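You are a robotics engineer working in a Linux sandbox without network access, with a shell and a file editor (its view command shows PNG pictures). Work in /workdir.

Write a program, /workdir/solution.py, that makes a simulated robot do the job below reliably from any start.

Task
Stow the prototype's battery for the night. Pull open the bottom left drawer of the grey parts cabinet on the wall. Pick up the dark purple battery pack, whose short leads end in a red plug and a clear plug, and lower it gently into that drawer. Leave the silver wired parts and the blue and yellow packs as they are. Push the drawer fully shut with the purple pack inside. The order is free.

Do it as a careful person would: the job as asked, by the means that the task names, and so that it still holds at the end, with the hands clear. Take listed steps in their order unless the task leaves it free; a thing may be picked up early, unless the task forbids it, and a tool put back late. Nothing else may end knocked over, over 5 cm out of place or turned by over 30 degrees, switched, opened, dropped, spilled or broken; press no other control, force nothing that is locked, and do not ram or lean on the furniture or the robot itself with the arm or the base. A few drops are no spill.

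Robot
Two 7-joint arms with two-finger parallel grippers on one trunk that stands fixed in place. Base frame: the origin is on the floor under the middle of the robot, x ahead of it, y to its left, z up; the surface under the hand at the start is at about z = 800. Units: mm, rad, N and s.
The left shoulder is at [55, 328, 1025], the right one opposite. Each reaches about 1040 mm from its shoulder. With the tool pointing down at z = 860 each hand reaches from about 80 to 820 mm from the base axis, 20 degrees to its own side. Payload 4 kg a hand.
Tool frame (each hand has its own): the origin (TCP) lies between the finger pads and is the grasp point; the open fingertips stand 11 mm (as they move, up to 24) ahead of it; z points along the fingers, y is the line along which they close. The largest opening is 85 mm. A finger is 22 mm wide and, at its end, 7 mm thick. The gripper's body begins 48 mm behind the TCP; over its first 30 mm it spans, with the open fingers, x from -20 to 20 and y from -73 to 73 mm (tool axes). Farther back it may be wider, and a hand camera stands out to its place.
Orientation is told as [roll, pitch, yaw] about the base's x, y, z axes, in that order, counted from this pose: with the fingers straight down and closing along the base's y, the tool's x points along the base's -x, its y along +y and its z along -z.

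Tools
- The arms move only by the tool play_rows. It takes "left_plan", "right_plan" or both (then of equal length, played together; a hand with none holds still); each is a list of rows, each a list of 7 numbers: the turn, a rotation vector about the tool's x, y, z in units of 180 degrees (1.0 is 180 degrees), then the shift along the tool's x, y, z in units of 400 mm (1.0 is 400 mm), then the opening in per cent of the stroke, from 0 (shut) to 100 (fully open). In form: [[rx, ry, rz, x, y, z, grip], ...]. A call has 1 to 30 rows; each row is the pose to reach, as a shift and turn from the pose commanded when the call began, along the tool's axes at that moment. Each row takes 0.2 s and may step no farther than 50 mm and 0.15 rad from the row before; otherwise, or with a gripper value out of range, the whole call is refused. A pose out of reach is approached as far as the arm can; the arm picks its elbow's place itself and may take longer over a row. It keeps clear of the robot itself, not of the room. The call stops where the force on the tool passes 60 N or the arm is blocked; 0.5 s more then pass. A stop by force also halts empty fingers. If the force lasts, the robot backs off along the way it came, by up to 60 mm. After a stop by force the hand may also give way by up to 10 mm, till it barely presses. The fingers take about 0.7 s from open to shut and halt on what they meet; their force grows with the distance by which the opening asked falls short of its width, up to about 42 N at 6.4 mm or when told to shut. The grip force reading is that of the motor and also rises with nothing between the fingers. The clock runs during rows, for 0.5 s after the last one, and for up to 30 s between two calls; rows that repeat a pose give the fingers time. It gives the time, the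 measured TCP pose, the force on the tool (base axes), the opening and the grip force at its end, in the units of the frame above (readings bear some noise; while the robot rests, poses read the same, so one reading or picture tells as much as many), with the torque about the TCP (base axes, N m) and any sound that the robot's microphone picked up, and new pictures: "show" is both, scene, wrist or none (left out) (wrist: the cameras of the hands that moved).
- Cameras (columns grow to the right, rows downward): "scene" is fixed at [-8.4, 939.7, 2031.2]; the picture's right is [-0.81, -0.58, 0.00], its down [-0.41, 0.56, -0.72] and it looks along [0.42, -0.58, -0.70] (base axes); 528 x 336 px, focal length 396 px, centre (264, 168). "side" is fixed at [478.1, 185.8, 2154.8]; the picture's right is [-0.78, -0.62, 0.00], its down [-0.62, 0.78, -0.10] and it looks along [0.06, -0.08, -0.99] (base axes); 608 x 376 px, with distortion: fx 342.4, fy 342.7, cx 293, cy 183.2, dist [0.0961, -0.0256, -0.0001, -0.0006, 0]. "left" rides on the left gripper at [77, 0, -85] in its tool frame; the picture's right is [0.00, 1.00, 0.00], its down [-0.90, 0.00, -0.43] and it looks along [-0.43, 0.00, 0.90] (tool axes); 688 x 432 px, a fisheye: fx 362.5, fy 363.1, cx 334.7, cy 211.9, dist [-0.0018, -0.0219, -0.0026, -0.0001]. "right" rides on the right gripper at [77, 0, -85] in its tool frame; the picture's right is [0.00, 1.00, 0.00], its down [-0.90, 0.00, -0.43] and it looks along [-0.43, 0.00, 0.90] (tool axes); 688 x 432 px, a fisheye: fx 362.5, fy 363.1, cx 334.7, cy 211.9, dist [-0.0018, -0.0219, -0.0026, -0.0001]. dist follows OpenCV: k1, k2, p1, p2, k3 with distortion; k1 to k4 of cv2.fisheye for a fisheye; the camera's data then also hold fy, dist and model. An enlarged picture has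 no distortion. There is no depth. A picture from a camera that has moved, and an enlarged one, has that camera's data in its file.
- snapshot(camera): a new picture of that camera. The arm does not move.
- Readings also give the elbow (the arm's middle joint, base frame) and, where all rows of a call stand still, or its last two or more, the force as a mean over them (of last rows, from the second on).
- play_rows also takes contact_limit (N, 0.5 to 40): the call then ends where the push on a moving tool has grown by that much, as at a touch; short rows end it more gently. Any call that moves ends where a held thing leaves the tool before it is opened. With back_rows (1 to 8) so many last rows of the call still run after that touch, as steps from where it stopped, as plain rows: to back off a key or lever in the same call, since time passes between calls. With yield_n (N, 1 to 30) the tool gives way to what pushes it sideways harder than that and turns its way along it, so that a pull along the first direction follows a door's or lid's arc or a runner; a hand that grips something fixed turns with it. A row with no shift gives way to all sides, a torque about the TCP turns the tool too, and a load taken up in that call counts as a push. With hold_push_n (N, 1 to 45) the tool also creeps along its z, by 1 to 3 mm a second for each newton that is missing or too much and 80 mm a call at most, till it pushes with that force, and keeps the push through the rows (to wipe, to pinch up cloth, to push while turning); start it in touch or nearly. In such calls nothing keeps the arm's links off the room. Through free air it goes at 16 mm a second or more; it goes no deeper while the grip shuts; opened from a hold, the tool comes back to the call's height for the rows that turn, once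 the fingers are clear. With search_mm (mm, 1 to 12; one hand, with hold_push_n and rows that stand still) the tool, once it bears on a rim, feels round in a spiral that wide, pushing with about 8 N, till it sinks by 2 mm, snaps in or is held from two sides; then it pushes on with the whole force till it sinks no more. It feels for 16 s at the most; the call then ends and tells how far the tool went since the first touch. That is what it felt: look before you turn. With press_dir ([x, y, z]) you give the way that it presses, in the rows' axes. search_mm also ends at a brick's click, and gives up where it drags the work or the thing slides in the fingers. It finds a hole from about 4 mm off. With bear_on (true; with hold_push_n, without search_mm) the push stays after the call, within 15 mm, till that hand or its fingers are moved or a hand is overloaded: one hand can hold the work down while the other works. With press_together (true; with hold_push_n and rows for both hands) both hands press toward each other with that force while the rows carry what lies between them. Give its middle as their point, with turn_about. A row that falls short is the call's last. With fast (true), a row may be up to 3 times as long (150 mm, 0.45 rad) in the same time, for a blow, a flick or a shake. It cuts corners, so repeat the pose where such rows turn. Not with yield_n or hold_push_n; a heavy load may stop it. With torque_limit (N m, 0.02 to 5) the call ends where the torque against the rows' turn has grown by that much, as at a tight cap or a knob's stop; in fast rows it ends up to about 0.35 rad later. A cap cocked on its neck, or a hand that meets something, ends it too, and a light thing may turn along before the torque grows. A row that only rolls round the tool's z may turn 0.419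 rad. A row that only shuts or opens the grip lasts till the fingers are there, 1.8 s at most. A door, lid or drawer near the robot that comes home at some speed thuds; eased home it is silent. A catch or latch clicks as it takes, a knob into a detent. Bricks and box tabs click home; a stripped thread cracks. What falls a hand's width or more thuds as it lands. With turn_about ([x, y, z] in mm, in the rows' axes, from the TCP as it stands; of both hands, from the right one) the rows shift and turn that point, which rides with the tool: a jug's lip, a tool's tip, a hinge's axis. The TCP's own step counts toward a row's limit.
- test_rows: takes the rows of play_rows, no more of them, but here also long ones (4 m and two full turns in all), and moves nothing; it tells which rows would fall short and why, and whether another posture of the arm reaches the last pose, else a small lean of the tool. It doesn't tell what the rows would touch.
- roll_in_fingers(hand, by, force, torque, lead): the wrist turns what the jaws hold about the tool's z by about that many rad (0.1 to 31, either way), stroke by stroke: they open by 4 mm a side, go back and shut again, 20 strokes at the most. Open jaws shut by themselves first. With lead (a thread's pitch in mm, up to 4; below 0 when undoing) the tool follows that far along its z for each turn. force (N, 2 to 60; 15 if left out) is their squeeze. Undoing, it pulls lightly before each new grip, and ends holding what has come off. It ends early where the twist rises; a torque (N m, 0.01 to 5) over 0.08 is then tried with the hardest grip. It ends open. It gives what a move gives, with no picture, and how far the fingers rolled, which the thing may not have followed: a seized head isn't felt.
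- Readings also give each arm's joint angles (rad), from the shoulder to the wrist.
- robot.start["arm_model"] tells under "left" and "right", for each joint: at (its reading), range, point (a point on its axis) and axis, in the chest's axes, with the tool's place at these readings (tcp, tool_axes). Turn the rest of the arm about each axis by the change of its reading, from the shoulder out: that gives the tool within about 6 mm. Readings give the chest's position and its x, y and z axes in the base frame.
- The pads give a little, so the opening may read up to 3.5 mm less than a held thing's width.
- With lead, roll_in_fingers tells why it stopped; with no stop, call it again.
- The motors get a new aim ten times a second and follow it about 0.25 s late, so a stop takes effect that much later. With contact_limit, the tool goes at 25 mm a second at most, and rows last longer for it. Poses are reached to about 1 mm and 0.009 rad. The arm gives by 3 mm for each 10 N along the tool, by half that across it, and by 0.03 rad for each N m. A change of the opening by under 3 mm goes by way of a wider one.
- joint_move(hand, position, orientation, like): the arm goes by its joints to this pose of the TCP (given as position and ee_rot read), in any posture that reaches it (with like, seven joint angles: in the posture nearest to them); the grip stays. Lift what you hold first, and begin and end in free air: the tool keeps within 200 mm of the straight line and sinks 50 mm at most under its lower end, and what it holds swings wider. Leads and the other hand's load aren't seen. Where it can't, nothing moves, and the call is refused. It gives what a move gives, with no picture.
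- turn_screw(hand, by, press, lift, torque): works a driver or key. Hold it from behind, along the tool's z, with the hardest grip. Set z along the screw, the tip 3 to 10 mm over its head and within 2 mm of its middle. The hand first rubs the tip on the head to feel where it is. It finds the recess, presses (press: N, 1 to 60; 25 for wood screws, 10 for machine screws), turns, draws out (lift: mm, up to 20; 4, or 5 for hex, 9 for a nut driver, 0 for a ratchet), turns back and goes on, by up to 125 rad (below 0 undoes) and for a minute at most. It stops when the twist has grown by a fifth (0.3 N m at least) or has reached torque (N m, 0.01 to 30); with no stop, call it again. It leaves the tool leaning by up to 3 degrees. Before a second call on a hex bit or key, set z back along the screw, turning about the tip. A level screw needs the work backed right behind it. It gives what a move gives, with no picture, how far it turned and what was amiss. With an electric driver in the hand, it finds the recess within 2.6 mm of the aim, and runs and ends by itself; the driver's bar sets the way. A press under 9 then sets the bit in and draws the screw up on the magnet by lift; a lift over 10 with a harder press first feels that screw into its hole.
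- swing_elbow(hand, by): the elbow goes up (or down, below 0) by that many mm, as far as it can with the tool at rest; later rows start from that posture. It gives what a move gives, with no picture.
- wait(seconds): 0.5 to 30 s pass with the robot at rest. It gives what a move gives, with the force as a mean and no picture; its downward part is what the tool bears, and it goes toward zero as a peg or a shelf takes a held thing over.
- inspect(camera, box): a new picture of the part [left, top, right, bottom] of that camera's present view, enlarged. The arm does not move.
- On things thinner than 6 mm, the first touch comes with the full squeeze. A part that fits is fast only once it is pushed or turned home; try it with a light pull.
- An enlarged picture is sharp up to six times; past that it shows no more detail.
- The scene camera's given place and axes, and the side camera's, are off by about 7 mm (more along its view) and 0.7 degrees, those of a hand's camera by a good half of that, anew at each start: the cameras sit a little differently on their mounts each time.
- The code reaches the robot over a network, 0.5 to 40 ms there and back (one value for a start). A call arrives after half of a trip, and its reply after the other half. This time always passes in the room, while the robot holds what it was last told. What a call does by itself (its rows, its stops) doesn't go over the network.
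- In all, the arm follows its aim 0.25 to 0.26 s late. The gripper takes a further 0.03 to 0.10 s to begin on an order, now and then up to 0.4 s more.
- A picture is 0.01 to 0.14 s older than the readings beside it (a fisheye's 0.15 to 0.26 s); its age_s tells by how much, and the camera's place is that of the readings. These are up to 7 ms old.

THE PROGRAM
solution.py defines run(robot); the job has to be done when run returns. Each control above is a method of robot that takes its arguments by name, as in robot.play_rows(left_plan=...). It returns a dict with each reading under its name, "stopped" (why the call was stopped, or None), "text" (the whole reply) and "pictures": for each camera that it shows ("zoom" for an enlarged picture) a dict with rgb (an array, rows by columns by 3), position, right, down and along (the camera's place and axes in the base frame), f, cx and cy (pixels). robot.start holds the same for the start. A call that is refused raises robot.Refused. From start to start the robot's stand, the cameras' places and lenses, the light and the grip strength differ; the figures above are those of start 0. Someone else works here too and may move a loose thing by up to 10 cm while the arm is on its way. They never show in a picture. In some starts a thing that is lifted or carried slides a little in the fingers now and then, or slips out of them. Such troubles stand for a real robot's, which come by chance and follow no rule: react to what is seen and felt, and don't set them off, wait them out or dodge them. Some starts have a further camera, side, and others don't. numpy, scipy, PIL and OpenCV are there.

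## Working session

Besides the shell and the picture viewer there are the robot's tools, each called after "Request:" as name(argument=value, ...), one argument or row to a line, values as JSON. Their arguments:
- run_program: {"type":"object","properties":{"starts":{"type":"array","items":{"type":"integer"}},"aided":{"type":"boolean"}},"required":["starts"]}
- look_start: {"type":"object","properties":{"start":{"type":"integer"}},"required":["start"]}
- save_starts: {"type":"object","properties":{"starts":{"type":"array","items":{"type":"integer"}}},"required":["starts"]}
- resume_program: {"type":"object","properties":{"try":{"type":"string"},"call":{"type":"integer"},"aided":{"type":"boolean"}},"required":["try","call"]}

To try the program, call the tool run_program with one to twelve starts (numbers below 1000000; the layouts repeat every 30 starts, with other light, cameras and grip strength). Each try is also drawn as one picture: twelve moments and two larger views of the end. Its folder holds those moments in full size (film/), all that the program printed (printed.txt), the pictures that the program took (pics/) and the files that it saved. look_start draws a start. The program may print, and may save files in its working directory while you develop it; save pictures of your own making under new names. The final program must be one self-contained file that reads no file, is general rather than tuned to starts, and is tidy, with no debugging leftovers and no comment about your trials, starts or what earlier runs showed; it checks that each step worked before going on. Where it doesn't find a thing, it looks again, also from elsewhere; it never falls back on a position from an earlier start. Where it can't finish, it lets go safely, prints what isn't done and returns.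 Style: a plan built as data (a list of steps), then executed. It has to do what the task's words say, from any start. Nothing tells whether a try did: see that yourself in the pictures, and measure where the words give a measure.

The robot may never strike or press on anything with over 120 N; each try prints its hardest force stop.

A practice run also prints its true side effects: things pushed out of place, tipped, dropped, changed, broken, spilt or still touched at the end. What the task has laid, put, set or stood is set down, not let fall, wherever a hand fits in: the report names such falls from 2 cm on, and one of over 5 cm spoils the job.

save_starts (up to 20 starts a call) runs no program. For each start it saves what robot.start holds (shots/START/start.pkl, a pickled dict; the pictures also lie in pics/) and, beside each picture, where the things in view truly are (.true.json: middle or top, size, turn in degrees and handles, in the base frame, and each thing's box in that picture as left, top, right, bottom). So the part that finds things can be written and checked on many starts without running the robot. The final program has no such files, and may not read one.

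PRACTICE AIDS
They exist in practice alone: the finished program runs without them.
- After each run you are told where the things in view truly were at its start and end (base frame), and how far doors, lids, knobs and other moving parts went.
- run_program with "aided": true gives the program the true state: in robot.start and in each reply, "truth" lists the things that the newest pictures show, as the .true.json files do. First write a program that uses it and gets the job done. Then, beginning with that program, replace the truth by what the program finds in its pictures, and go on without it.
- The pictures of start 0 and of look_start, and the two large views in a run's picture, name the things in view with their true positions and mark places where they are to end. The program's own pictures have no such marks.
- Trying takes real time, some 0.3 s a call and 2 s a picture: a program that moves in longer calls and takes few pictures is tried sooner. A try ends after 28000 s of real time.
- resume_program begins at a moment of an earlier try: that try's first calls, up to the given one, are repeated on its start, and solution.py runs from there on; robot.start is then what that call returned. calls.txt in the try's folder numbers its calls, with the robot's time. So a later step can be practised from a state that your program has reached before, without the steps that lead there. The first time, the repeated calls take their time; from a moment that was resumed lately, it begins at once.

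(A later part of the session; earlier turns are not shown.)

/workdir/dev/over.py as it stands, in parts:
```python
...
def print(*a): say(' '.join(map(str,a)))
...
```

```bash
cd /workdir; cat src/c_job.py
```

```text
# ---------------------------------------------------------------------------- the drawer and the grips

@dataclass
class Drawer:
    """The middle of the shut drawer's front at its tab's height; axes run in, left and up."""
    front: np.ndarray
    axes: np.ndarray
    out: float = 0.0

    @property
    def inward(self):
        return self.axes[:, 0]

    def at(self, inward, left=0.0, up=0.0):
        """A place counted from the front as it now stands."""
        return self.front + self.axes @ [inward - self.out, left, up]

    def local(self, places):
        return (places - self.at(0)) @ self.axes

    def is_over(self, place, margin=0.0):
        """Whether a place is above the drawer's floor, or within a margin round it."""
        inward, left, up = self.local(place)
        return (DRAWER_WALL - margin < inward < DRAWER_WALL + DRAWER_INSIDE[0] + margin
                and abs(left) < DRAWER_INSIDE[1] / 2 + margin and up > DRAWER_FLOOR)

    def holds(self, pack):
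        """Whether the pack lies on the drawer's floor, all of it well below the rim."""
        corners = pack.middle + grid(*[[-s / 2, s / 2] for s in (
            PACK_LENGTH, pack.face.width, pack.face.height)]) @ pack.axes.T
        return self.is_over(pack.middle) and self.local(corners)[:, 2].max() < DRAWER_RIM - 12

    def fouls(self, pose):
        """Whether a hand at that pose would touch the cabinet or the wall."""
        inward, left, up = ((pose[0] + HAND_CORNERS @ pose[1].T - self.front) @ self.axes).T
        cabinet = (inward > -TAB_DEPTH - 10) & (up > DRAWER_FLOOR - 25) & (left < 70)
        return bool(np.any(cabinet | (inward > DRAWER_INSIDE[0] - 50)))


@dataclass(frozen=True, eq=False)
class Grip:
    """A way to hold the pack: the tool's pose in the pack's axes and the fingers' openings."""
    name: str
    pos: np.ndarray
    rot: np.ndarray
    width: float
    opening: float

    @classmethod
    def with_tips(cls, name, tips, rot, width, opening):
        return cls(name, tips - tip_lead(width) * rot[:, 2], rot, width, opening)

    def pose(self, middle, axes):
        return middle + axes @ self.pos, axes @ self.rot

    def approach(self, pack):
        """The poses above the pack, just short of it and round it."""
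        pos, rot = self.pose(pack.middle, pack.axes)
        near = pos - 20 * rot[:, 2] + 22 * UP, rot
        return [raised(near, 75), near, (pos, rot)]


def loop_side(face):
    """The side on which a flat pack has its cable loop; its leads leave on the other side."""
    return Y if face is BACK else -Y


def end_grip(face):
    """By the ends, from the loop's side, leaning so that the hand can roll the pack upright."""
    tips = loop_side(face) + (face.height / 2 - 6) * UP
    return Grip.with_tips("ends", tips, leaning(-loop_side(face), 48), PACK_LENGTH, STROKE)


def top_grip(face, toward):
    """By the sides from above, which needs the least room."""
    tips = (face.height / 2 - 10) * UP
    return Grip.with_tips("top", tips, leaning(toward, 12), face.width, face.width + 26)


def stowing_grip():
    """A standing pack by its sides, from behind and high up, so that it hangs below the gripper."""
    rot = leaning(X, STOW_LEAN + STOW_TILT)
    lowest_corner = -8 * X + (PACK_WIDTH / 2 - 12) * UP
    tips = lowest_corner + FINGER_HALF_WIDTH * rot[:, 0]
    return Grip.with_tips("stowing", tips, rot, PACK_THICKNESS, PACK_THICKNESS + 29)


# ---------------------------------------------------------------------------- the job

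class Job:
    """What is known so far, and the steps of the plan."""

    WALL_VIEWPOINTS = ([430, -60, 1100], [380, -280, 1200], [380, 100, 1250])
    BENCH_VIEWPOINTS = (([430, 300, 1200], [430, 580, 1200], [620, 580, 1200], [600, 300, 1200]),
                        ([620, 60, 1250], [430, 40, 1250]),
                        ([430, 820, 1200], [600, 720, 1150], [720, 450, 1150]))
    HEADINGS = (-125, 130, -105, -145, 110, 150, -90, 90, -60, 60, 0)

    def __init__(self, robot):
        self.left, self.right = Hand(robot, "left"), Hand(robot, "right")
        self.drawer: Optional[Drawer] = None
        self.pinch_place = None         # where the right hand is when it holds the shut drawer
        self.bench: Optional[BenchMap] = None
        self.pack: Optional[Pack] = None
        self.pack_seen_twice = False    # in the same place, by two looks in a row
        self.expected: Optional[Pack] = None
        self.grip: Optional[Grip] = None
        self.failed_grips = []

    # ---- what holds at present

    def holds_tab(self):
        return self.right.asked_width == 0 and 1 < self.right.width < 6

    def holds_pack(self):
        return self.grip is not None and abs(self.left.width - self.grip.width) < 4

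    def drawer_is_open(self):
        return self.holds_tab() and self.drawer.out > DRAWER_TRAVEL - 4

    def pack_is_stowed(self):
        return self.pack is not None and self.grip is None and self.drawer.holds(self.pack)

    def pack_is_ready(self):
        """Whether the pack can be taken to the drawer from where it stands."""
        pack = self.pack
        return self.pack_is_stowed() or (
            pack.face.height == PACK_WIDTH and pack.tilt < 25
            and abs(pack.bottom_z - BENCH_Z) < 8 and self.bench.room_at(pack.middle) > 50
            and self.feasible(stowing_grip().approach(pack)))

    def feasible(self, poses):
        return not any(map(self.drawer.fouls, poses)) and self.left.can_reach(poses)

    # ---- the cameras

    def check_cameras(self, failures):
        for hand in (self.left, self.right):
            if failures:
                hand.reach(hand.pos + [-40, 0, -30], turn(UP, 25) @ hand.rot)
            hand.camera_error = np.zeros(3)
            hand.camera_error, contrast = camera_offset(hand, hand.look())
            if contrast < 0.3:
                raise StepFailed(f"the {hand.name} camera does not show its fingertips clearly")

    # ---- the drawer

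    def find_drawer(self, failures):
        hand, rot = self.right, leaning(X, 65, camera_above=False)
        poses = [hand.camera_pose(self.WALL_VIEWPOINTS[failures % 3] + side * Y, rot) for side in (-70, 30)]
        hand.go(poses)
        views = [hand.look()]
        hand.reach(*poses[1])
        views.append(hand.look())
        labels = find_labels(views)
        if len(labels) < 6:
            raise StepFailed("no cabinet is in view")
        labels = np.array([fit_label(views, label, np.eye(3), [14, 6, 6])[0] for label in labels])
        axes = turn(UP, -np.degrees(np.arctan(stats.theilslopes(labels[:, 0], labels[:, 1])[0])))
        bottom_row = labels[labels[:, 2] < labels[:, 2].min() + 30]
        label = bottom_row[bottom_row[:, 1].argmax()]
        gaps = np.abs(labels[:, None] - labels)[..., 1:].reshape(-1, 2)
        pitch = [np.median(gap[(gap > 40) & (gap < 130)]) for gap in gaps.T]

        for _ in range(3):
            views = self.look_at_label(label, axes)
            label, contrast = fit_label(views, label, axes, [15, 12, 12])
            if contrast < 0.28:
                raise StepFailed("the drawer's label does not show from close by")
            further = [fit_label(views, label + step, axes, [3, 5, 5])
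                       for step in (pitch[0] * axes[:, 1], -pitch[1] * UP)]
            further, further_contrast = max(further, key=lambda fit: fit[1])
            if further_contrast < 0.6 * contrast:
                self.drawer = Drawer(label + fit_tab_height(views, label, axes) * UP, axes)
                return
            label = further
        raise StepFailed("the cabinet's bottom left corner is not in view")

    def look_at_label(self, label, axes):
        """Two close pictures of a drawer's front, taken by the right hand."""
        hand, rot = self.right, axes @ tool_axes(heading(-10), -Y)
        poses = [hand.camera_pose(label + axes @ [-210, left, TAB_ABOVE_LABEL], rot) for left in (-100, 0)]
        pinch = self.tab_pose(Drawer(label + TAB_ABOVE_LABEL * UP, axes))
        if np.linalg.norm(hand.pos - poses[0][0]) > 150:
            hand.go([(poses[0][0] - 100 * axes[:, 0], rot), *poses, pinch,
                     (pinch[0] - DRAWER_TRAVEL * axes[:, 0], pinch[1])])
        views = []
        for pose in poses:
            hand.reach(*pose)
            views.append(hand.zoom(label + 30 * axes[:, 1], 130))
        return views

    @staticmethod
    def tab_pose(drawer):
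        """The pose that pinches the tab from the right, which leaves the left hand room."""
        rot = drawer.axes @ tool_axes(heading(45), -Y)
        return drawer.at(-FINGER_HALF_WIDTH * np.sqrt(0.5), -6) - tip_lead(0) * rot[:, 2], rot

    def pinch_tab(self):
        """Feels for the drawer's front, which eases it shut, and closes the fingers on its tab."""
        hand, drawer = self.right, self.drawer
        pos, rot = self.tab_pose(drawer)
        hand.asked_width = 25
        if np.linalg.norm(hand.pos - pos) > 150:
            hand.go([(pos - 210 * drawer.inward, rot), (pos, rot)])
        hand.reach(pos - 28 * drawer.inward, rot, within=1.5)
        pos = pos + drawer.out * drawer.inward
        touched = hand.move(pos + 10 * drawer.inward, rot, step=3, contact_limit=3)
        depth = (hand.pos - pos) @ drawer.inward
        if not touched or abs(depth) > 7:
            raise StepFailed("the drawer's front was not felt where it was seen")
        drawer.front, drawer.out = drawer.front + depth * drawer.inward, 0.0
        hand.reach(hand.pos - 2.5 * drawer.inward, rot, within=1.5)
        hand.set_fingers(0)
        self.pinch_place = hand.pos
        if not self.holds_tab():
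            raise StepFailed("the fingers missed the drawer's tab")

    def slide_drawer(self, out, step, limit):
        """Slides the held drawer along its runner until it is that far out or meets a stop."""
        hand, drawer = self.right, self.drawer
        stopped = hand.move(hand.pos - (out - drawer.out) * drawer.inward, step=step,
                            contact_limit=limit, yield_n=3)
        drawer.out = (self.pinch_place - hand.pos) @ drawer.inward
        return stopped

    def open_drawer(self, _):
        hand, drawer = self.right, self.drawer
        if not self.holds_tab():
            self.pinch_tab()
        self.slide_drawer(DRAWER_TRAVEL - 15, step=8, limit=12)
        stopped = self.slide_drawer(DRAWER_TRAVEL + 8, step=3, limit=5)
        if not (stopped and self.drawer_is_open()):
            raise StepFailed(f"the drawer came out by {drawer.out:.0f} mm and did not meet its stop")
        inward = level(self.pinch_place - hand.pos)
        drawer.axes = np.column_stack([inward, np.cross(UP, inward), UP])

    def shut_drawer(self, failures):
        if not self.holds_tab():
            self.pinch_tab()
        elif failures:
            self.slide_drawer(min(self.drawer.out + 30, DRAWER_TRAVEL - 5), step=8, limit=12)
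        self.slide_drawer(12, step=8, limit=6 + 3 * failures)
        stopped = self.slide_drawer(-6, step=2, limit=6 + 3 * failures)
        if not stopped or self.drawer.out > 1.5:
            raise StepFailed(f"the drawer is still {self.drawer.out:.1f} mm open")
        self.drawer.out = 0.0
        self.release_tab()

    def release_tab(self):
        hand = self.right
        if hand.asked_width < STROKE:
            hand.set_fingers(25)
            hand.move(hand.pos - 40 * self.drawer.inward, step=10)
            hand.asked_width = STROKE
            hand.move(hand.pos - 60 * self.drawer.inward)

    def check_shut(self, _):
        """Sees that the drawer's front, now let go, is back where it was at first."""
        drawer = self.drawer
        label = drawer.at(0, 0, -TAB_ABOVE_LABEL)
        views = self.look_at_label(label, drawer.axes)
        label, contrast = fit_label(views, label, drawer.axes, [15, 6, 6])
        if contrast < 0.28 or drawer.local(label)[0] < -5:
            drawer.out = 20.0
            raise StepFailed("the drawer does not look shut")

    # ---- finding the pack

    def look_closely(self, guess, toward=None):
        """Measures the pack from three places above a guess; None if it is not there."""
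        hand = self.left
        toward = level(guess - hand.kinematics.shoulder) if toward is None else level(toward)
        for back, swing in grid([0, 70, 140], [0, 35, -35, 70, -70, 110, -110, 180]):
            rot = leaning(turn(UP, swing) @ toward, 25)
            above = guess + 235 * UP - back * self.drawer.inward
            poses = [hand.camera_pose(above + side * rot[:, 1] + 25 * level(rot[:, 0]), rot)
                     for side in (-65, 0, 65)]
            if self.feasible(poses):
                break
        else:
            return None
        hand.asked_width = STROKE
        hand.go(poses)
        return fit_pack(self.pictures_from(poses, guess), guess, BENCH_Z)

    def pictures_from(self, poses, point):
        views = []
        for pose in poses:
            if np.linalg.norm(pose[0] - self.left.pos) > 5:
                self.left.reach(*pose)
            views.append(self.left.zoom(point, 115))
        return views

    def measure(self, guess, toward=None):
        """Looks closely, and once more from right above if the pack is off to one side."""
        pack = self.look_closely(guess, toward)
        if pack is not None and np.linalg.norm(pack.middle - guess) > 45:
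            pack = self.look_closely(pack.middle, toward)
        return pack

    def look_into_drawer(self):
        hand, drawer = self.left, self.drawer
        rot, middle = leaning(drawer.inward, 41), drawer.at(80, 0, -10)
        poses = [hand.camera_pose(drawer.at(15, left, 215), rot) for left in (-35, 10, 55)]
        hand.asked_width = STROKE
        if np.linalg.norm(hand.pos - poses[0][0]) > 150:
            hand.go([(drawer.at(-130, 195, 110), rot), *poses])
        pack = fit_pack(self.pictures_from(poses, middle), middle, drawer.at(0, 0, DRAWER_FLOOR)[2])
        hand.reach(drawer.at(-130, 195, 110), rot)
        return pack

    def search_bench(self):
        hand, rot, views, tried = self.left, leaning(X, 25), [], []
        hand.asked_width = STROKE
        for viewpoints in self.BENCH_VIEWPOINTS:
            hand.rise(FREE_AIR_Z)
            for viewpoint in viewpoints:
                hand.go([hand.camera_pose(np.array(viewpoint, float), rot)])
                views.append(hand.look())
            self.bench = self.bench or BenchMap(views)
            for spot in purple_spots(views):
                if all(np.linalg.norm(spot - other) > 50 for other in tried):
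                    tried.append(spot)
                    pack = self.measure(spot)
                    if pack is not None:
                        return pack
        return None

    def find_pack(self, _):
        """Looks where the pack should be, then in the drawer, then all over the bench."""
        last, expected, pack = self.pack, self.expected, None
        if expected is not None and not self.under_open_drawer(expected.middle):
            pack = self.measure(expected.middle, expected.nose if expected.face is SPINE else None)
        if pack is None and self.drawer_is_open():
            pack = self.look_into_drawer()
            if pack is None:
                self.shut_drawer(0)
                self.send_home(self.right)
        pack = pack or self.search_bench()
        self.pack = self.expected = pack
        if pack is None:
            raise StepFailed("the purple pack is nowhere in view")
        self.pack_seen_twice = last is not None and np.linalg.norm(pack.middle - last.middle) < 4
        if not self.pack_seen_twice:
            self.failed_grips = []

    def under_open_drawer(self, place):
        inward, left, _ = self.drawer.local(place)
        return self.holds_tab() and inward > -280 and left < 220

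    # ---- handling the pack

    def feel_way(self, grip, pose, step, limit):
        """Moves the open hand towards the pack, but not against anything."""
        self.left.move(*pose, step, contact_limit=limit)
        if np.linalg.norm(self.left.pos - pose[0]) > 4:
            self.failed_grips.append(grip.name)
            raise StepFailed("the fingers were held up on their way to the pack")

    def take(self, grip, then):
        """Grips the pack after a last look at it and lifts it. `then` are the poses to follow."""
        hand, pack = self.left, self.pack
        above, near, _ = grip.approach(pack)
        hand.asked_width = grip.opening
        hand.go([above, near, *then])
        self.feel_way(grip, near, step=20, limit=8)
        view = hand.zoom(pack.top, 60)
        top, axes, match = refine_face([view], pack.face, pack.top, pack.axes, [0, 1, 5])
        if match > GOOD_MATCH and np.linalg.norm(top - pack.top) < 8 and angle_between(axes, pack.axes) < 8:
            pack = Pack(pack.middle + top - pack.top, axes, pack.face)
        elif not self.pack_seen_twice:
            raise StepFailed("the pack is no longer where it was seen")

        self.feel_way(grip, grip.pose(pack.middle, pack.axes), step=5, limit=4)
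        offset, closing = hand.pos - pack.middle, hand.rot[:, 1]
        offset -= (offset @ closing) * closing    # the fingers centre the pack between them
        self.grip = replace(grip, pos=pack.axes.T @ offset, rot=pack.axes.T @ hand.rot)
        hand.set_fingers(0)
        if not self.holds_pack():
            self.failed_grips.append(grip.name)
            raise StepFailed(f"the fingers closed to {hand.width:.0f} mm, not on the pack")
        self.pack = pack
        self.carry(raised((hand.pos, hand.rot), max(45, BENCH_Z + 60 - pack.bottom_z)), step=10)

    def held_pack(self):
        axes = self.left.rot @ self.grip.rot.T
        return Pack(self.left.pos - axes @ self.grip.pos, axes, self.pack.face)

    def carry(self, *poses, step=25.0):
        """Carries the pack to the first pose; the others are to follow."""
        if len(poses) > 1:
            self.left.go(poses, step, straight=True)
        else:
            self.left.reach(*poses[0], step)
        if not self.holds_pack():
            raise StepFailed("the pack slipped out of the fingers")

    def set_down(self, deepest):
        """Lowers the pack until it touches, lets go and leaves upward."""
        hand = self.left
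        if not hand.move(deepest, step=2, contact_limit=2.5) or not self.holds_pack():
            raise StepFailed("the pack did not come to rest on anything")
        self.let_go(self.grip.opening)

    def let_go(self, opening):
        hand = self.left
        hand.set_fingers(opening)
        self.grip = None
        hand.move(hand.pos - 20 * hand.rot[:, 2] + 25 * UP, step=12)

    def plan_transfer(self):
        """A grip, and the pack as that grip can set it down on the way to being ready."""
        pack = self.pack
        flat = pack.face.height == PACK_THICKNESS
        grips = [top_grip(pack.face, X), top_grip(pack.face, -X)]
        grips = [end_grip(pack.face), *grips] if flat else [*grips, end_grip(pack.face)]
        spots = self.bench.clear_spots(np.array([*self.left.home[0][:2], BENCH_Z]))
        for grip in sorted(grips, key=lambda grip: self.failed_grips.count(grip.name)):
            if not self.feasible(grip.approach(pack)):
                continue
            rolls = flat and grip.name == "ends"
            roll = turn(X, 90 * loop_side(pack.face)[1]) if rolls else np.eye(3)
            face = SPINE if rolls else pack.face
            next_grip = end_grip(face) if flat and not rolls else stowing_grip()
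            for spot in spots:
                middle = spot + face.height / 2 * UP
                for yaw in self.HEADINGS:
                    target = Pack(middle, turn(UP, yaw), face)
                    down = grip.pose(middle, target.axes @ roll)
                    if (all(self.feasible(next_grip.approach(Pack(middle, turn(UP, yaw + off), face)))
                            for off in (-12, 12))
                            and self.feasible([*grip.approach(pack)[::-1], raised(down, 50), down])):
                        return grip, target, roll
        raise StepFailed("the left hand has no way to move the pack to a clear patch")

    def stand_pack(self, _):
        grip, target, roll = self.plan_transfer()
        down = grip.pose(target.middle, target.axes @ roll)
        self.take(grip, then=[raised(down, 50), down])
        down = self.grip.pose(target.middle, target.axes @ roll)
        self.carry(raised(down, 50), down)
        self.carry(raised(down, 12))
        self.expected = target
        self.set_down(down[0] - 12 * UP)
        self.left.rise(BENCH_Z + 130)

    def check_ready(self, failures):
        self.find_pack(failures)
        if not (self.pack_is_ready() and self.drawer_is_open()):
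            raise StepFailed("the pack does not stand ready to be taken to the open drawer")

    def stowing_pose(self, inward, up, left=0.0):
        """The left hand's pose, that far from the one where the pack's nose meets the floor."""
        drawer, grip = self.drawer, self.grip or stowing_grip()
        resting = drawer.axes @ turn(UP, STOW_YAW)
        nose_edge = np.array([PACK_LENGTH, 0, -PACK_WIDTH]) / 2
        middle = drawer.at(STOW_PLACE[0] + inward, STOW_PLACE[1] + left, DRAWER_FLOOR + PACK_WIDTH / 2 + up)
        middle += resting @ (nose_edge - turn(Y, STOW_TILT) @ nose_edge)
        rot = leaning(resting[:, 0], STOW_LEAN)
        return middle + rot @ grip.rot.T @ grip.pos, rot

    def way_to_drawer(self):
        return [self.stowing_pose(-200, 95, 190), self.stowing_pose(-62, 90, 8), self.stowing_pose(0, 0)]

    def pick_up_pack(self, _):
        self.take(stowing_grip(), then=self.way_to_drawer())

    def check_hold(self):
        """Follows the pack if it has slid in the fingers."""
        hand, held = self.left, self.held_pack()
        if held.face is not SPINE:
            return
        slide, contrast = slide_in_hand(hand.zoom(held.top, 45), held)
        if contrast > 0.5 and np.linalg.norm(slide) > 5:
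            self.grip = replace(self.grip, pos=self.grip.pos - held.axes.T @ slide)

    def lower_pack(self, _):
        hand = self.left
        self.carry(*self.way_to_drawer())
        self.carry(self.way_to_drawer()[1])
        self.check_hold()
        for offset in WAY_IN:
            pose = self.stowing_pose(*offset)
            for _ in range(3):
                if not hand.move(*pose, step=4, contact_limit=3) or not self.holds_pack():
                    break
            if np.linalg.norm(hand.pos - pose[0]) > 6 or not self.holds_pack():
                raise StepFailed("the pack met something on its way into the drawer")
        touched = hand.move(*self.stowing_pose(0, -20), step=2, contact_limit=2.5)
        if not touched or hand.pos[2] > self.stowing_pose(0, 18)[0][2] or not self.holds_pack():
            raise StepFailed("the pack did not get down to the drawer's floor")
        self.expected = self.held_pack()
        hand.set_fingers(self.grip.width + 6)
        self.grip = self.pack = None
        hand.move(hand.pos + 45 * UP - 15 * self.drawer.inward, step=10)

    def check_stowed(self, _):
        self.pack = self.look_into_drawer()
        if not self.pack_is_stowed():
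            raise StepFailed("the pack does not lie on the drawer's floor")

    # ---- ending

    def send_home(self, hand):
        """Backs away from the cabinet, then goes to where the hand began."""
        hand.asked_width = STROKE
        gap = (self.drawer.front - hand.pos) @ self.drawer.inward
        if gap < 200:
            hand.move(hand.pos - (230 - gap) * self.drawer.inward)
        hand.go([hand.home])

    def park_right_hand(self, _):
        self.send_home(self.right)

    def park_left_hand(self, _):
        self.send_home(self.left)

    def free_left_hand(self):
        """Leaves the left hand empty and in free air, with what it held set down."""
        hand = self.left
        near_cabinet = self.drawer is not None and self.under_open_drawer(hand.pos)
        if self.grip is not None and not self.holds_pack():
            lost = self.held_pack()
            self.expected = Pack(np.array([*lost.middle[:2], min(lost.middle[2], BENCH_Z + 30)]),
                                 lost.axes, lost.face)
            self.grip = None
            hand.set_fingers(hand.width + 12)
        if near_cabinet and hand.pos[2] > self.drawer.at(0, 0, DRAWER_FLOOR)[2]:
            back = self.drawer.at(-130, 195, 110)
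            hand.move(np.array([*(hand.pos - 30 * self.drawer.inward)[:2], back[2]]), step=10)
            hand.move(back)
        if self.grip is not None:
            pack = self.expected = self.pack
            down = self.grip.pose(pack.middle, pack.axes)
            if np.linalg.norm(hand.pos[:2] - down[0][:2]) > 10:
                self.carry(raised(down, 50), down)
            self.set_down(down[0] - 12 * UP)
        if hand.pos[2] < BENCH_Z + 125:
            hand.move(hand.pos + 30 * UP, step=12)
            hand.rise(max(hand.pos[2] + 50, BENCH_Z + 130))


# ---------------------------------------------------------------------------- the plan

@dataclass(frozen=True)
class Step:
    goal: str
    action: Callable                        # takes the job and how often the step has failed
    tries: int
    back_to: Optional[Callable] = None      # the action to go on with after a failure
    skip_if: Optional[Callable] = None


PLAN = [
    Step("check the hand cameras", Job.check_cameras, 3),
    Step("find the bottom left drawer", Job.find_drawer, 4),
    Step("take the right hand back", Job.park_right_hand, 2),
    Step("find the purple pack", Job.find_pack, 3),
    Step("stand the pack on a clear patch", Job.stand_pack, 10, Job.find_pack, Job.pack_is_ready),
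    Step("pull the drawer open", Job.open_drawer, 3, None, Job.drawer_is_open),
    Step("see how the pack stands", Job.check_ready, 10, Job.stand_pack, Job.pack_is_stowed),
    Step("pick the pack up", Job.pick_up_pack, 10, Job.find_pack, Job.pack_is_stowed),
    Step("lower the pack into the drawer", Job.lower_pack, 10, Job.find_pack, Job.pack_is_stowed),
    Step("see that the pack lies inside", Job.check_stowed, 3, Job.find_pack, Job.pack_is_stowed),
    Step("take the left hand clear", Job.park_left_hand, 2),
    Step("push the drawer shut", Job.shut_drawer, 4),
    Step("see that the drawer is shut", Job.check_shut, 2, Job.shut_drawer),
    Step("take the right hand clear", Job.park_right_hand, 2),
]


def attempt(robot, goal, action, *arguments):
    """Does an action and tells whether it worked; if it did not, prints why."""
    try:
        action(*arguments)
        return True
    except (StepFailed, robot.Refused) as problem:
        print(f"Could not {goal}: {problem}.")
        return False


def run(robot):
    job, failures, index = Job(robot), [0] * len(PLAN), 0
    while index < len(PLAN):
        step = PLAN[index]
        if (step.skip_if and step.skip_if(job)) or attempt(robot, step.goal, step.action, job, failures[index]):
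            index += 1
            continue
        failures[index] += 1
        free = any(attempt(robot, "free the left hand", job.free_left_hand) for _ in range(3))
        if not free or failures[index] >= step.tries:
            attempt(robot, "let go of the drawer", job.release_tab)
            print("Not done: " + "; ".join(step.goal for step in PLAN[index:]) + ".")
            return
        index = [other.action for other in PLAN].index(step.back_to or step.action)
    print("The purple pack is in the bottom left drawer, and the drawer is shut.")
```

```bash
cd /workdir; ls runs | tail -20; cat runs/030_start33/trace.txt | tail -40; echo ------; cat runs/030_start41/trace.txt | tail -40; cat dev/over.py; cat dev/scen_out.py; cat dev/build.sh
```

```text
024_start29
025_start27
026_start27
027_start27
028_start30
028_start31
029_start27
029_start32
029_start33
029_start34
029_start35
029_start36
029_start37
029_start38
029_start39
029_start40
029_start41
029_start42
030_start33
030_start41
   [57] joint_move right [ 441. -238. 1124.] [ 0.4 -0.1 -0.3  2.   0.7  1.  -1.4]
   [58] joint_move right [ 509. -140. 1118.] [ 0.6 -0.1 -0.   2.2  1.2  0.4 -2.1]
   [59] joint_move right [ 576.  -42. 1112.] [ 0.1  0.2 -0.2  2.   1.6 -0.4 -2.6]
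   [60] joint_move right [ 644.   56. 1106.] [ 0.4  0.6 -0.1  2.   0.4 -1.  -1.7]
      [61] r [ 644.1   56.8 1106.1] w25.3 F[ 0.  -0.2  0. ] q[ 0.4  0.6 -0.1  2.   0.4 -1.  -1.7] el1372.3 
      [62] r [ 823.5   52.5 1107.3] w25.3 F[-0.4  0.1 -0.4] q[ 0.3  0.9 -0.1  1.4  0.7 -0.8 -2.1] el1299.5 
      [63] r [ 826.9   53.9 1105.7] w25.3 F[ 0.8 -1.1  0.1] q[ 0.2  0.9 -0.1  1.4  0.7 -0.8 -2.1] el1296.8 
      [64] r [ 856.5   53.3 1104.8] w25.3 F[-0.8  0.   0.2] q[ 0.2  0.9 -0.1  1.2  0.8 -0.7 -2.2] el1278.8 STOP
      [65] r [ 853.7   54.6 1105. ] w25.3 F[-0.5  1.1  0.6] q[ 0.3  0.9 -0.1  1.2  0.8 -0.7 -2.1] el1285.5 
      [66] r [ 853.8   54.8 1104.1] w2.6 F[0.6 0.4 0.3] q[ 0.3  0.9 -0.1  1.2  0.8 -0.7 -2.1] el1285.5 
      [67] r [ 744.    55.4 1104.1] w2.6 F[-0.8  0.1  0.4] q[ 0.3  0.7 -0.1  1.7  0.5 -0.9 -1.8] el1342.1 
@slide to 110.0 -> 109.8 F[-0.8  0.1  0.4] D109.2 pur[354 313 814] -125.0 90 red[318 261 824] 63.0 109 cle[400 368 814] -125.0 64
      [69] r [ 728.5   55.3 1104.2] w2.6 F[ 0.2  0.9 -0.8] q[ 0.3  0.7 -0.1  1.7  0.4 -0.9 -1.8] el1342.6 STOP
@slide to 133.0 -> 125.3 F[ 0.2  0.9 -0.8] D124.8 pur[354 313 814] -125.0 90 red[318 261 824] 63.0 109 cle[400 368 814] -125.0 64
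 drawer [ 881.6   76.  1106.1] -0.23 125.3
== [70] 145.8s see how the pack stands
      [71] l [ 377.8  296.9 1031.3] w84.9 F[-0.5 -0.3 -1. ] q[ 0.1  0.3 -0.1  1.6  0.2  1.6  0.3] el1425.2 
   [72] joint_move left [ 417.  278. 1030.] [-0.7  0.4 -1.   1.6  0.1  1.4  1.9]
      [73] l [417.1 279.2 940. ] w84.9 F[-1.3  0.8 -0.3] q[-0.7  0.6 -0.9  1.7  0.1  1.2  2. ] el1367.7 
      [75] l [361.4 315.1 940.8] w84.9 F[ 0.3 -0.2 -0.4] q[-0.9  0.5 -1.   1.9  0.1  1.2  2.1] el1387.3 
      [77] l [311.1 352.6 939.8] w84.9 F[-1.   0.6 -0.3] q[-1.1  0.5 -1.   2.   0.1  1.2  2.2] el1400.5 
 fit_pack [355. 310. 814.] -> spine[355.6 312.7 814. ] -124.5 t0 m0.51 | D124.8 pur[354 313 814] -125.0 90 red[318 261 824] 63.0 109 cle[400 368 814] -125.0 64
== [78] 157.4s pick the pack up
      [80] l [379.3 344.5 944.5] w44.7 F[ 1.  -0.9 -0.2] q[-0.9  1.  -0.9  1.6 -0.   1.6  2.2] el1269.8 
      [81] l [377.1 342.9 872.9] w44.7 F[-0.2  0.6  0.1] q[-0.9  1.1 -0.8  1.6  0.   1.5  2.3] el1229.9 
 last look spine[355.4 313.1 814. ] -124.5 t0 m0.54 | D124.8 pur[354 313 814] -125.0 90 cle[400 368 814] -125.0 64 red[318 261 824] 63.0 109
      [83] l [368.  332.6 837.6] w44.7 F[-0.9  1.3  0.5] q[-0.9  1.1 -0.8  1.6  0.1  1.4  2.3] el1207.7 
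      [84] l [368.  332.6 837.8] w15.7 F[ 0.  -0.5  0.3] q[-0.9  1.1 -0.8  1.6  0.1  1.4  2.3] el1207.7 
      [85] l [366.4 331.  897.7] w15.7 F[0.2 0.8 0. ] q[-0.9  1.  -0.9  1.6  0.   1.4  2.2] el1250.4 
== [85] 174.5s lower the pack into the drawer
      [87] l [ 620.3  278.5 1220.3] w15.7 F[ 0.6  0.  -0.3] q[-0.7  0.3 -0.7  1.2 -0.3  1.2  0.8] el1427.4 
      [88] l [ 759.4   98.3 1215.2] w15.7 F[-0.3  0.1 -0.2] q[ 0.   0.7 -0.5  0.6  0.   1.2  0.4] el1349.2 
      [89] l [ 774.    95.3 1179.2] w15.7 F[-0.1  0.2 -0.6] q[ 0.   0.7 -0.5  0.7  0.   1.1  0.4] el1342.9 
      [90] l [ 800.3   93.9 1169. ] w15.7 F[ 0.   0.4 -1. ] q[ 0.   0.8 -0.5  0.5  0.   1.2  0.5] el1319.3 
      [91] l [ 818.9   89.3 1164.6] w15.7 F[ 0.   0.4 -0.5] q[ 0.1  0.9 -0.5  0.4  0.1  1.3  0.5] el1288.0 
      [92] l [ 820.5   87.9 1135. ] w15.7 F[ 2.8 -1.2 -2.9] q[ 0.1  0.9 -0.5  0.5  0.1  1.1  0.5] el1300.7 STOP
   [92] heard: thud
@before z1135.0 D124.8 pur[ 835   75 1106] -43.0 91 cle[ 791  113 1122] 0.0 88 red[ 877   39 1130] 113.0 135 [1085.0, 1127.0]
   [94] stopped: stopped in row 1: the simulation cannot go on; the commanded pose is now the mea
      [94] l [ 959.7  365.4 1651.9] w49.4 F[5148215.3 1730115.4  229551.2] q[ 0.   0.4 -0.2  0.2  0.   0.5  0.2] el1415.4 STOP
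------
      [84] l [363.3 316.3 899.7] w16.1 F[-0.2  0.7 -0.2] q[-0.9  1.  -0.9  1.6  0.   1.5  2.2] el1246.9 
== [84] 175.2s lower the pack into the drawer
      [86] l [ 621.7  277.8 1220.3] w16.1 F[-0.1 -0.3  0.8] q[-0.7  0.3 -0.7  1.2 -0.3  1.1  0.8] el1422.4 
      [87] l [ 757.    95.2 1212.8] w16.1 F[ 0.6  0.2 -0.8] q[ 0.   0.7 -0.5  0.6  0.   1.2  0.4] el1352.5 
      [88] l [ 777.4   95.1 1181.9] w16.1 F[ 0.2 -0.5 -0.6] q[ 0.   0.7 -0.5  0.7  0.   1.2  0.4] el1337.9 
      [89] l [ 801.7   92.2 1169.1] w16.1 F[ 0.3 -0.3  0.5] q[ 0.   0.8 -0.5  0.5  0.1  1.2  0.5] el1314.3 
      [90] l [ 820.4   86.1 1164.2] w16.1 F[-0.6  0.3 -0.8] q[ 0.1  0.9 -0.5  0.4  0.1  1.3  0.5] el1290.2 
      [91] l [ 820.9   85.9 1122.3] w16.1 F[ 0.2 -0.5  0. ] q[ 0.   0.9 -0.5  0.6  0.1  1.1  0.5] el1301.5 STOP
   [91] heard: thud
@before z1122.3 D124.7 pur[ 835   73 1092] -42.0 89 cle[ 779  111 1112] -26.0 44 red[ 892   40 1079] -75.0 88 [1072.0, 1113.0]
      [93] l [ 821.1   85.5 1124.2] w21.6 F[-1.6 -3.5  1.1] q[ 0.   0.9 -0.5  0.6  0.1  1.1  0.5] el1302.3 
      [94] l [ 806.7   86.9 1167. ] w22.0 F[ 0.1 -0.2 -0.4] q[ 0.1  0.8 -0.5  0.5  0.1  1.2  0.5] el1305.9 
== [94] 198.7s see that the pack lies inside
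      [95] l [ 768.9   42.4 1203.1] w85.4 F[ 0.  -0.5 -0.7] q[ 0.5  0.7 -0.   0.5  0.4  1.3 -0.5] el1334.7 
      [97] l [ 769.    85.3 1204.1] w85.4 F[0.6 0.3 0. ] q[ 0.4  0.7 -0.   0.7  0.3  1.2 -0.5] el1357.0 
      [99] l [ 768.6  131.1 1204.2] w85.4 F[ 0.3  0.5 -0.6] q[ 0.3  0.6 -0.1  0.8  0.3  1.1 -0.4] el1372.4 
 fit_pack [ 836.4   75.8 1096. ] -> spine[ 830.3   67.9 1088. ] -30.1 t0 m0.51 | D124.8 pur[ 830   65 1086] -31.0 90 cle[ 771  107 1085] -69.0 68 red[ 890   40 1093] 171.0 103
      [101] l [ 628.5  269.5 1214.5] w85.4 F[ 0.3 -0.1 -0.2] q[ 0.1  0.1 -0.1  1.4  0.2  0.9 -0.2] el1441.1 
== [101] 209.8s take the left hand clear
   [102] joint_move left [ 374.  336. 1130.] [ 0.  -0.3  0.   1.9 -0.   1.2  0. ]
      [103] l [ 373.3  334.6 1129.8] w85.4 F[ 0.5  0.5 -1. ] q[ 0.  -0.3  0.   1.9 -0.   1.2  0. ] el1431.3 
== [103] 212.9s push the drawer shut
      [104] r [ 841.4   53.5 1104.5] w2.9 F[ 0.3 -0.4  0.1] q[ 0.2  0.9 -0.2  1.3  0.8 -0.7 -2.1] el1281.5 
@slide to 12 -> 12.5 F[ 0.3 -0.4  0.1] D12.7 pur[ 942   66 1086] -31.0 90 cle[ 883  107 1085] -68.0 68
      [106] r [ 854.4   53.3 1104.7] w2.9 F[ 0.3 -0.6 -0.4] q[ 0.2  0.9 -0.2  1.2  0.9 -0.7 -2.2] el1272.8 STOP
   [106] heard: click
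@slide to -6 -> -0.5 F[ 0.3 -0.6 -0.4] D0.0 pur[ 954   66 1086] -31.0 90 cle[ 895  107 1085] -68.0 68
      [108] r [ 854.5   53.5 1102.5] w24.7 F[-0.6  1.5  0.4] q[ 0.2  0.9 -0.2  1.2  0.9 -0.7 -2.2] el1274.3 
      [109] r [ 813.5   53.1 1103.6] w24.7 F[-0.1 -0.1 -0.2] q[ 0.2  0.9 -0.2  1.4  0.8 -0.7 -2. ] el1298.8 
      [110] r [ 754.    53.1 1103.5] w85.2 F[ 0.2  0.2 -0.3] q[ 0.2  0.8 -0.2  1.6  0.7 -0.8 -1.9] el1328.9 
== [110] 226.2s see that the drawer is shut
      [111] r [ 770.1   38.1 1106.9] w85.2 F[-0.7  0.1  0.1] q[ 0.9  0.9  0.1  1.3 -1.3 -1.  -0.7] el1284.8 
      [113] r [ 771.3  136.7 1108.3] w85.2 F[ 0.1  0.9 -0.3] q[ 0.9  1.1  0.1  0.9 -1.4 -1.1 -0.4] el1225.7 
== [114] 230.8s take the right hand clear
      [115] r [ 649.2  136.7 1108.6] w85.2 F[ 0.8 -0.3 -0.5] q[ 1.1  0.9  0.1  1.2 -1.4 -1.3 -0.6] el1281.0 
   [116] joint_move right [ 580.   19. 1114.] [ 0.7  0.6 -0.3  2.1 -0.8 -1.3 -0.9]
   [117] joint_move right [ 511.  -99. 1119.] [-0.1  0.  -0.6  2.4 -0.  -0.6 -1. ]
   [118] joint_move right [ 374. -335. 1129.] [-0.  -0.3  0.   1.9 -0.   1.2  0. ]
      [119] r [ 373.2 -335.4 1129.4] w85.2 F[0.  0.6 0. ] q[-0.  -0.3  0.   1.9 -0.   1.2  0. ] el1433.6 
The purple pack is in the bottom left drawer, and the drawer is shut.


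# ======== development overlay
import pickle,time
LOG=[];NAMES=('purple battery pack','red battery plug','clear balance plug','bottom left parts cabinet drawer')
class Spy:
    def __init__(s,r): s.r=r;s.start=r.start;s.Refused=r.Refused;s.fresh={};s.n=0;s.step='';s.t=0
    def __getattr__(s,k):
        f=getattr(s.r,k)
        def g(**kw):
            try: o=f(**kw)
            except s.Refused as e: say(f'   [{s.n}] refused {k}: {e}');raise
            s.n+=1;s.t=o.get('time',s.t)
            if o.get('truth'): s.fresh={t['name']:t for t in o['truth'] if t['name'] in NAMES}
            if o.get('stopped') and 'as was asked' not in o['stopped']: say(f'   [{s.n}] stopped: '+o['stopped'][:80])
            if k=='test_rows':
                if 'every row' not in o['text']: say(f'   [{s.n}] test_rows: '+o['text'][:200])
            elif k not in('inspect','snapshot'):
                if k=='joint_move': say(f"   [{s.n}] joint_move {kw['hand']} {np.round(kw['position'])} {np.array(o[kw['hand']+'_joint angles'])}")
                for h in('left','right'):
                    if h+'_plan' in kw: say(f"      [{s.n}] {h[0]} {np.array(o[h+'_position'])} w{o[h+'_gripper_width']} F{np.array(o[h+'_ft_force'])} q{np.array(o[h+'_joint angles'])} el{o[h+'_elbow'][2]} {'STOP' if o['stopped'] else ''}")
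                for l in o['text'].split('\n'):
                    if not l.startswith(('left_','right_','time','chest','left joints','right joints','stopped')): say(f'   [{s.n}] '+l[:200])
            return o
        return g
TRACE=open('trace.txt','w')
def say(t): TRACE.write(t+'\n');TRACE.flush()
def tp():
    return ' '.join(f"{n[:3]}{np.array(t.get('centre')).astype(int)} {t.get('yaw')} {t.get('tilt')}" if n[0]!='b' else f"D{t.get('now')}" for n,t in SPY.fresh.items())
def ps(p): return 'None' if p is None else f"{p.face.name}{p.middle} {np.degrees(np.arctan2(p.nose[1],p.nose[0])):.1f} t{p.tilt:.0f}"
def wrap_view(name):
    f=getattr(Hand,name)
    def g(h,*a):
        v=f(h,*a);d=dict(v.__dict__);d['rgb']=cv2.imencode('.png',v.rgb.astype('u1'))[1].tobytes()
        LOG.append(dict(tag=SPY.step,n=SPY.n,hand=h.name,pos=h.pos,rot=h.rot,width=h.width,view=d,truth=dict(SPY.fresh),args=a));return v
    setattr(Hand,name,g)
wrap_view('look');wrap_view('zoom')
_fp,_fh,_rf,_att,_run,_print=fit_pack,slide_in_hand,refine_face,attempt,run,print
def fit_pack(v,g,fl):
    p=_fp(v,g,fl);say(f' fit_pack {g} -> {ps(p)} m{p and face_match(v,p.face,p.top,p.axes) or 0:.2f} | {tp()}');return p
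def slide_in_hand(v,h):
    p,c=_fh(v,h);say(f' held {ps(h)} -> slide {p} c{c:.2f} | {tp()} {SPY.fresh.get(NAMES[0],{}).get("foot_top_z")}');return p,c
def refine_face(v,f,t,a,free):
    o=_rf(v,f,t,a,free)
    if len(free)<6: say(f' last look {ps(Pack(o[0]-o[1][:,2]*f.height/2,o[1],f))} m{o[2]:.2f} | {tp()}')
    return o
_sf=Hand.set_fingers
def peek(tag,h):
    h.zoom(h.pos,150);f=SPY.fresh.get(NAMES[0],{}).get('foot_top_z');say(f'@{tag} z{h.pos[2]:.1f} {tp()} {f}')
def set_fingers(h,w):
    if SPY.step=='lower_pack' and PEEK: peek('before',h)
    _sf(h,w)
Hand.set_fingers=set_fingers;PEEK=True
def print(*a): say(' '.join(map(str,a)))
def attempt(robot,goal,action,*a):
    SPY.step=action.__name__;say(f'== [{SPY.n}] {SPY.t}s {goal}');r=_att(robot,goal,action,*a)
    if a and action.__name__ in('find_drawer','open_drawer') and a[0].drawer: d=a[0].drawer;say(f' drawer {d.front} {np.degrees(d.inward[1]):.2f} {d.out:.1f}')
    return r
def run(robot):
    global SPY
    np.set_printoptions(precision=1,suppress=True);SPY=Spy(robot)
    try: _run(SPY)
    finally: pickle.dump(LOG,open('log.pkl','wb'))

# scenario: the clear plug is let down outside the left wall
STOW_YAW=-42.;STOW_PLACE=(72.,4.);WAY_IN=((-45,55,8),(-20,45,6),(0,40,0))
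_lp=Job.lower_pack
def lower_pack(job,n):
    h=job.left;job.carry(*job.way_to_drawer()[:2]);job.carry(job.way_to_drawer()[1])
    for o in WAY_IN: h.move(*job.stowing_pose(*o),step=4,contact_limit=3)
    h.move(*job.stowing_pose(0,-20),step=2,contact_limit=2.5)
    job.expected=job.held_pack();h.set_fingers(22);job.grip=job.pack=None;h.move(h.pos+45*UP-15*X,step=10)
PLAN=[replace(s,action=lower_pack) if s.action is _lp else s for s in PLAN]
_sd=Job.slide_drawer
def slide_drawer(job,out,step,limit):
    r=_sd(job,out,step,limit);SPY.snapshot(camera='right');say(f'@slide to {out} -> {job.drawer.out:.1f} F{job.right.force} {tp()}');return r
Job.slide_drawer=slide_drawer
#!/bin/sh
cd /workdir && cat src/*.py dev/over.py $1 > solution.py && python -c "import solution" ; rm -f trace.txt
```

```bash
cd /workdir; cat src/*.py > /tmp/s.py; awk 'length>100 {print FILENAME": "FNR": "length": "$0}' src/*.py; python -m pyflakes /tmp/s.py 2>&1 | head; python - <<'E'
import ast,re
s=open('/tmp/s.py').read();t=ast.parse(s)
names=set()
for n in ast.walk(t):
    if isinstance(n,(ast.FunctionDef,ast.ClassDef)): names.add(n.name)
    if isinstance(n,ast.Name) and isinstance(n.ctx,ast.Store): names.add(n.id)
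    if isinstance(n,ast.Attribute) and isinstance(n.ctx,ast.Store): names.add(n.attr)
    if isinstance(n,ast.alias): names.add(n.asname or n.name)
print([n for n in names if len(re.findall(r'\b'+n+r'\b',s))<2])
E
```

```text
src/a_base.py: 40: 103: STOW_TILT = 15.0                # nose down: the red plug under the cabinet, the clear one over the rim
src/a_base.py: 102: 104:         spin, count = Rotation.from_matrix(r0.T @ r1).as_rotvec(), int(angle_between(r0, r1) / most) + 1
src/a_base.py: 103: 104:         stages += [(p0 + (p1 - p0) * k / count, r0 @ Rotation.from_rotvec(spin * k / count).as_matrix())
src/a_base.py: 231: 101:         seeds = grid([facing], [0.6], [-1, -0.5, 0, 0.5, 1], [1.5], [-1.2, 1.2], [-1, 1], [-2, 0, 2])
src/a_base.py: 361: 102:                                               orientation=orientation.tolist(), like=posture.tolist())
src/b_sight.py: 51: 110:                                      for shade in shades for template, gain in ((front, 1), (ends, 1.6))], 0))
src/b_sight.py: 232: 106:         fits += [(face, *refine_face(views, face, top, axes @ turn(X, roll), range(6))) for roll in rolls]
src/c_job.py: 3: 103: # ---------------------------------------------------------------------------- the drawer and the grips
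src/c_job.py: 152: 108:         poses = [hand.camera_pose(self.WALL_VIEWPOINTS[failures % 3] + side * Y, rot) for side in (-70, 30)]
src/c_job.py: 184: 107:         poses = [hand.camera_pose(label + axes @ [-210, left, TAB_ABOVE_LABEL], rot) for left in (-100, 0)]
src/c_job.py: 236: 101:             raise StepFailed(f"the drawer came out by {drawer.out:.0f} mm and did not meet its stop")
src/c_job.py: 372: 108:         if match > GOOD_MATCH and np.linalg.norm(top - pack.top) < 8 and angle_between(axes, pack.axes) < 8:
src/c_job.py: 433: 102:                     if (all(self.feasible(next_grip.approach(Pack(middle, turn(UP, yaw + off), face)))
src/c_job.py: 435: 101:                             and self.feasible([*grip.approach(pack)[::-1], raised(down, 50), down])):
src/c_job.py: 460: 108:         middle = drawer.at(STOW_PLACE[0] + inward, STOW_PLACE[1] + left, DRAWER_FLOOR + PACK_WIDTH / 2 + up)
src/c_job.py: 466: 105:         return [self.stowing_pose(-200, 95, 190), self.stowing_pose(-62, 90, 8), self.stowing_pose(0, 0)]
src/c_job.py: 589: 112:         if (step.skip_if and step.skip_if(job)) or attempt(robot, step.goal, step.action, job, failures[index]):
python3.13: No module named pyflakes
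['force']
```

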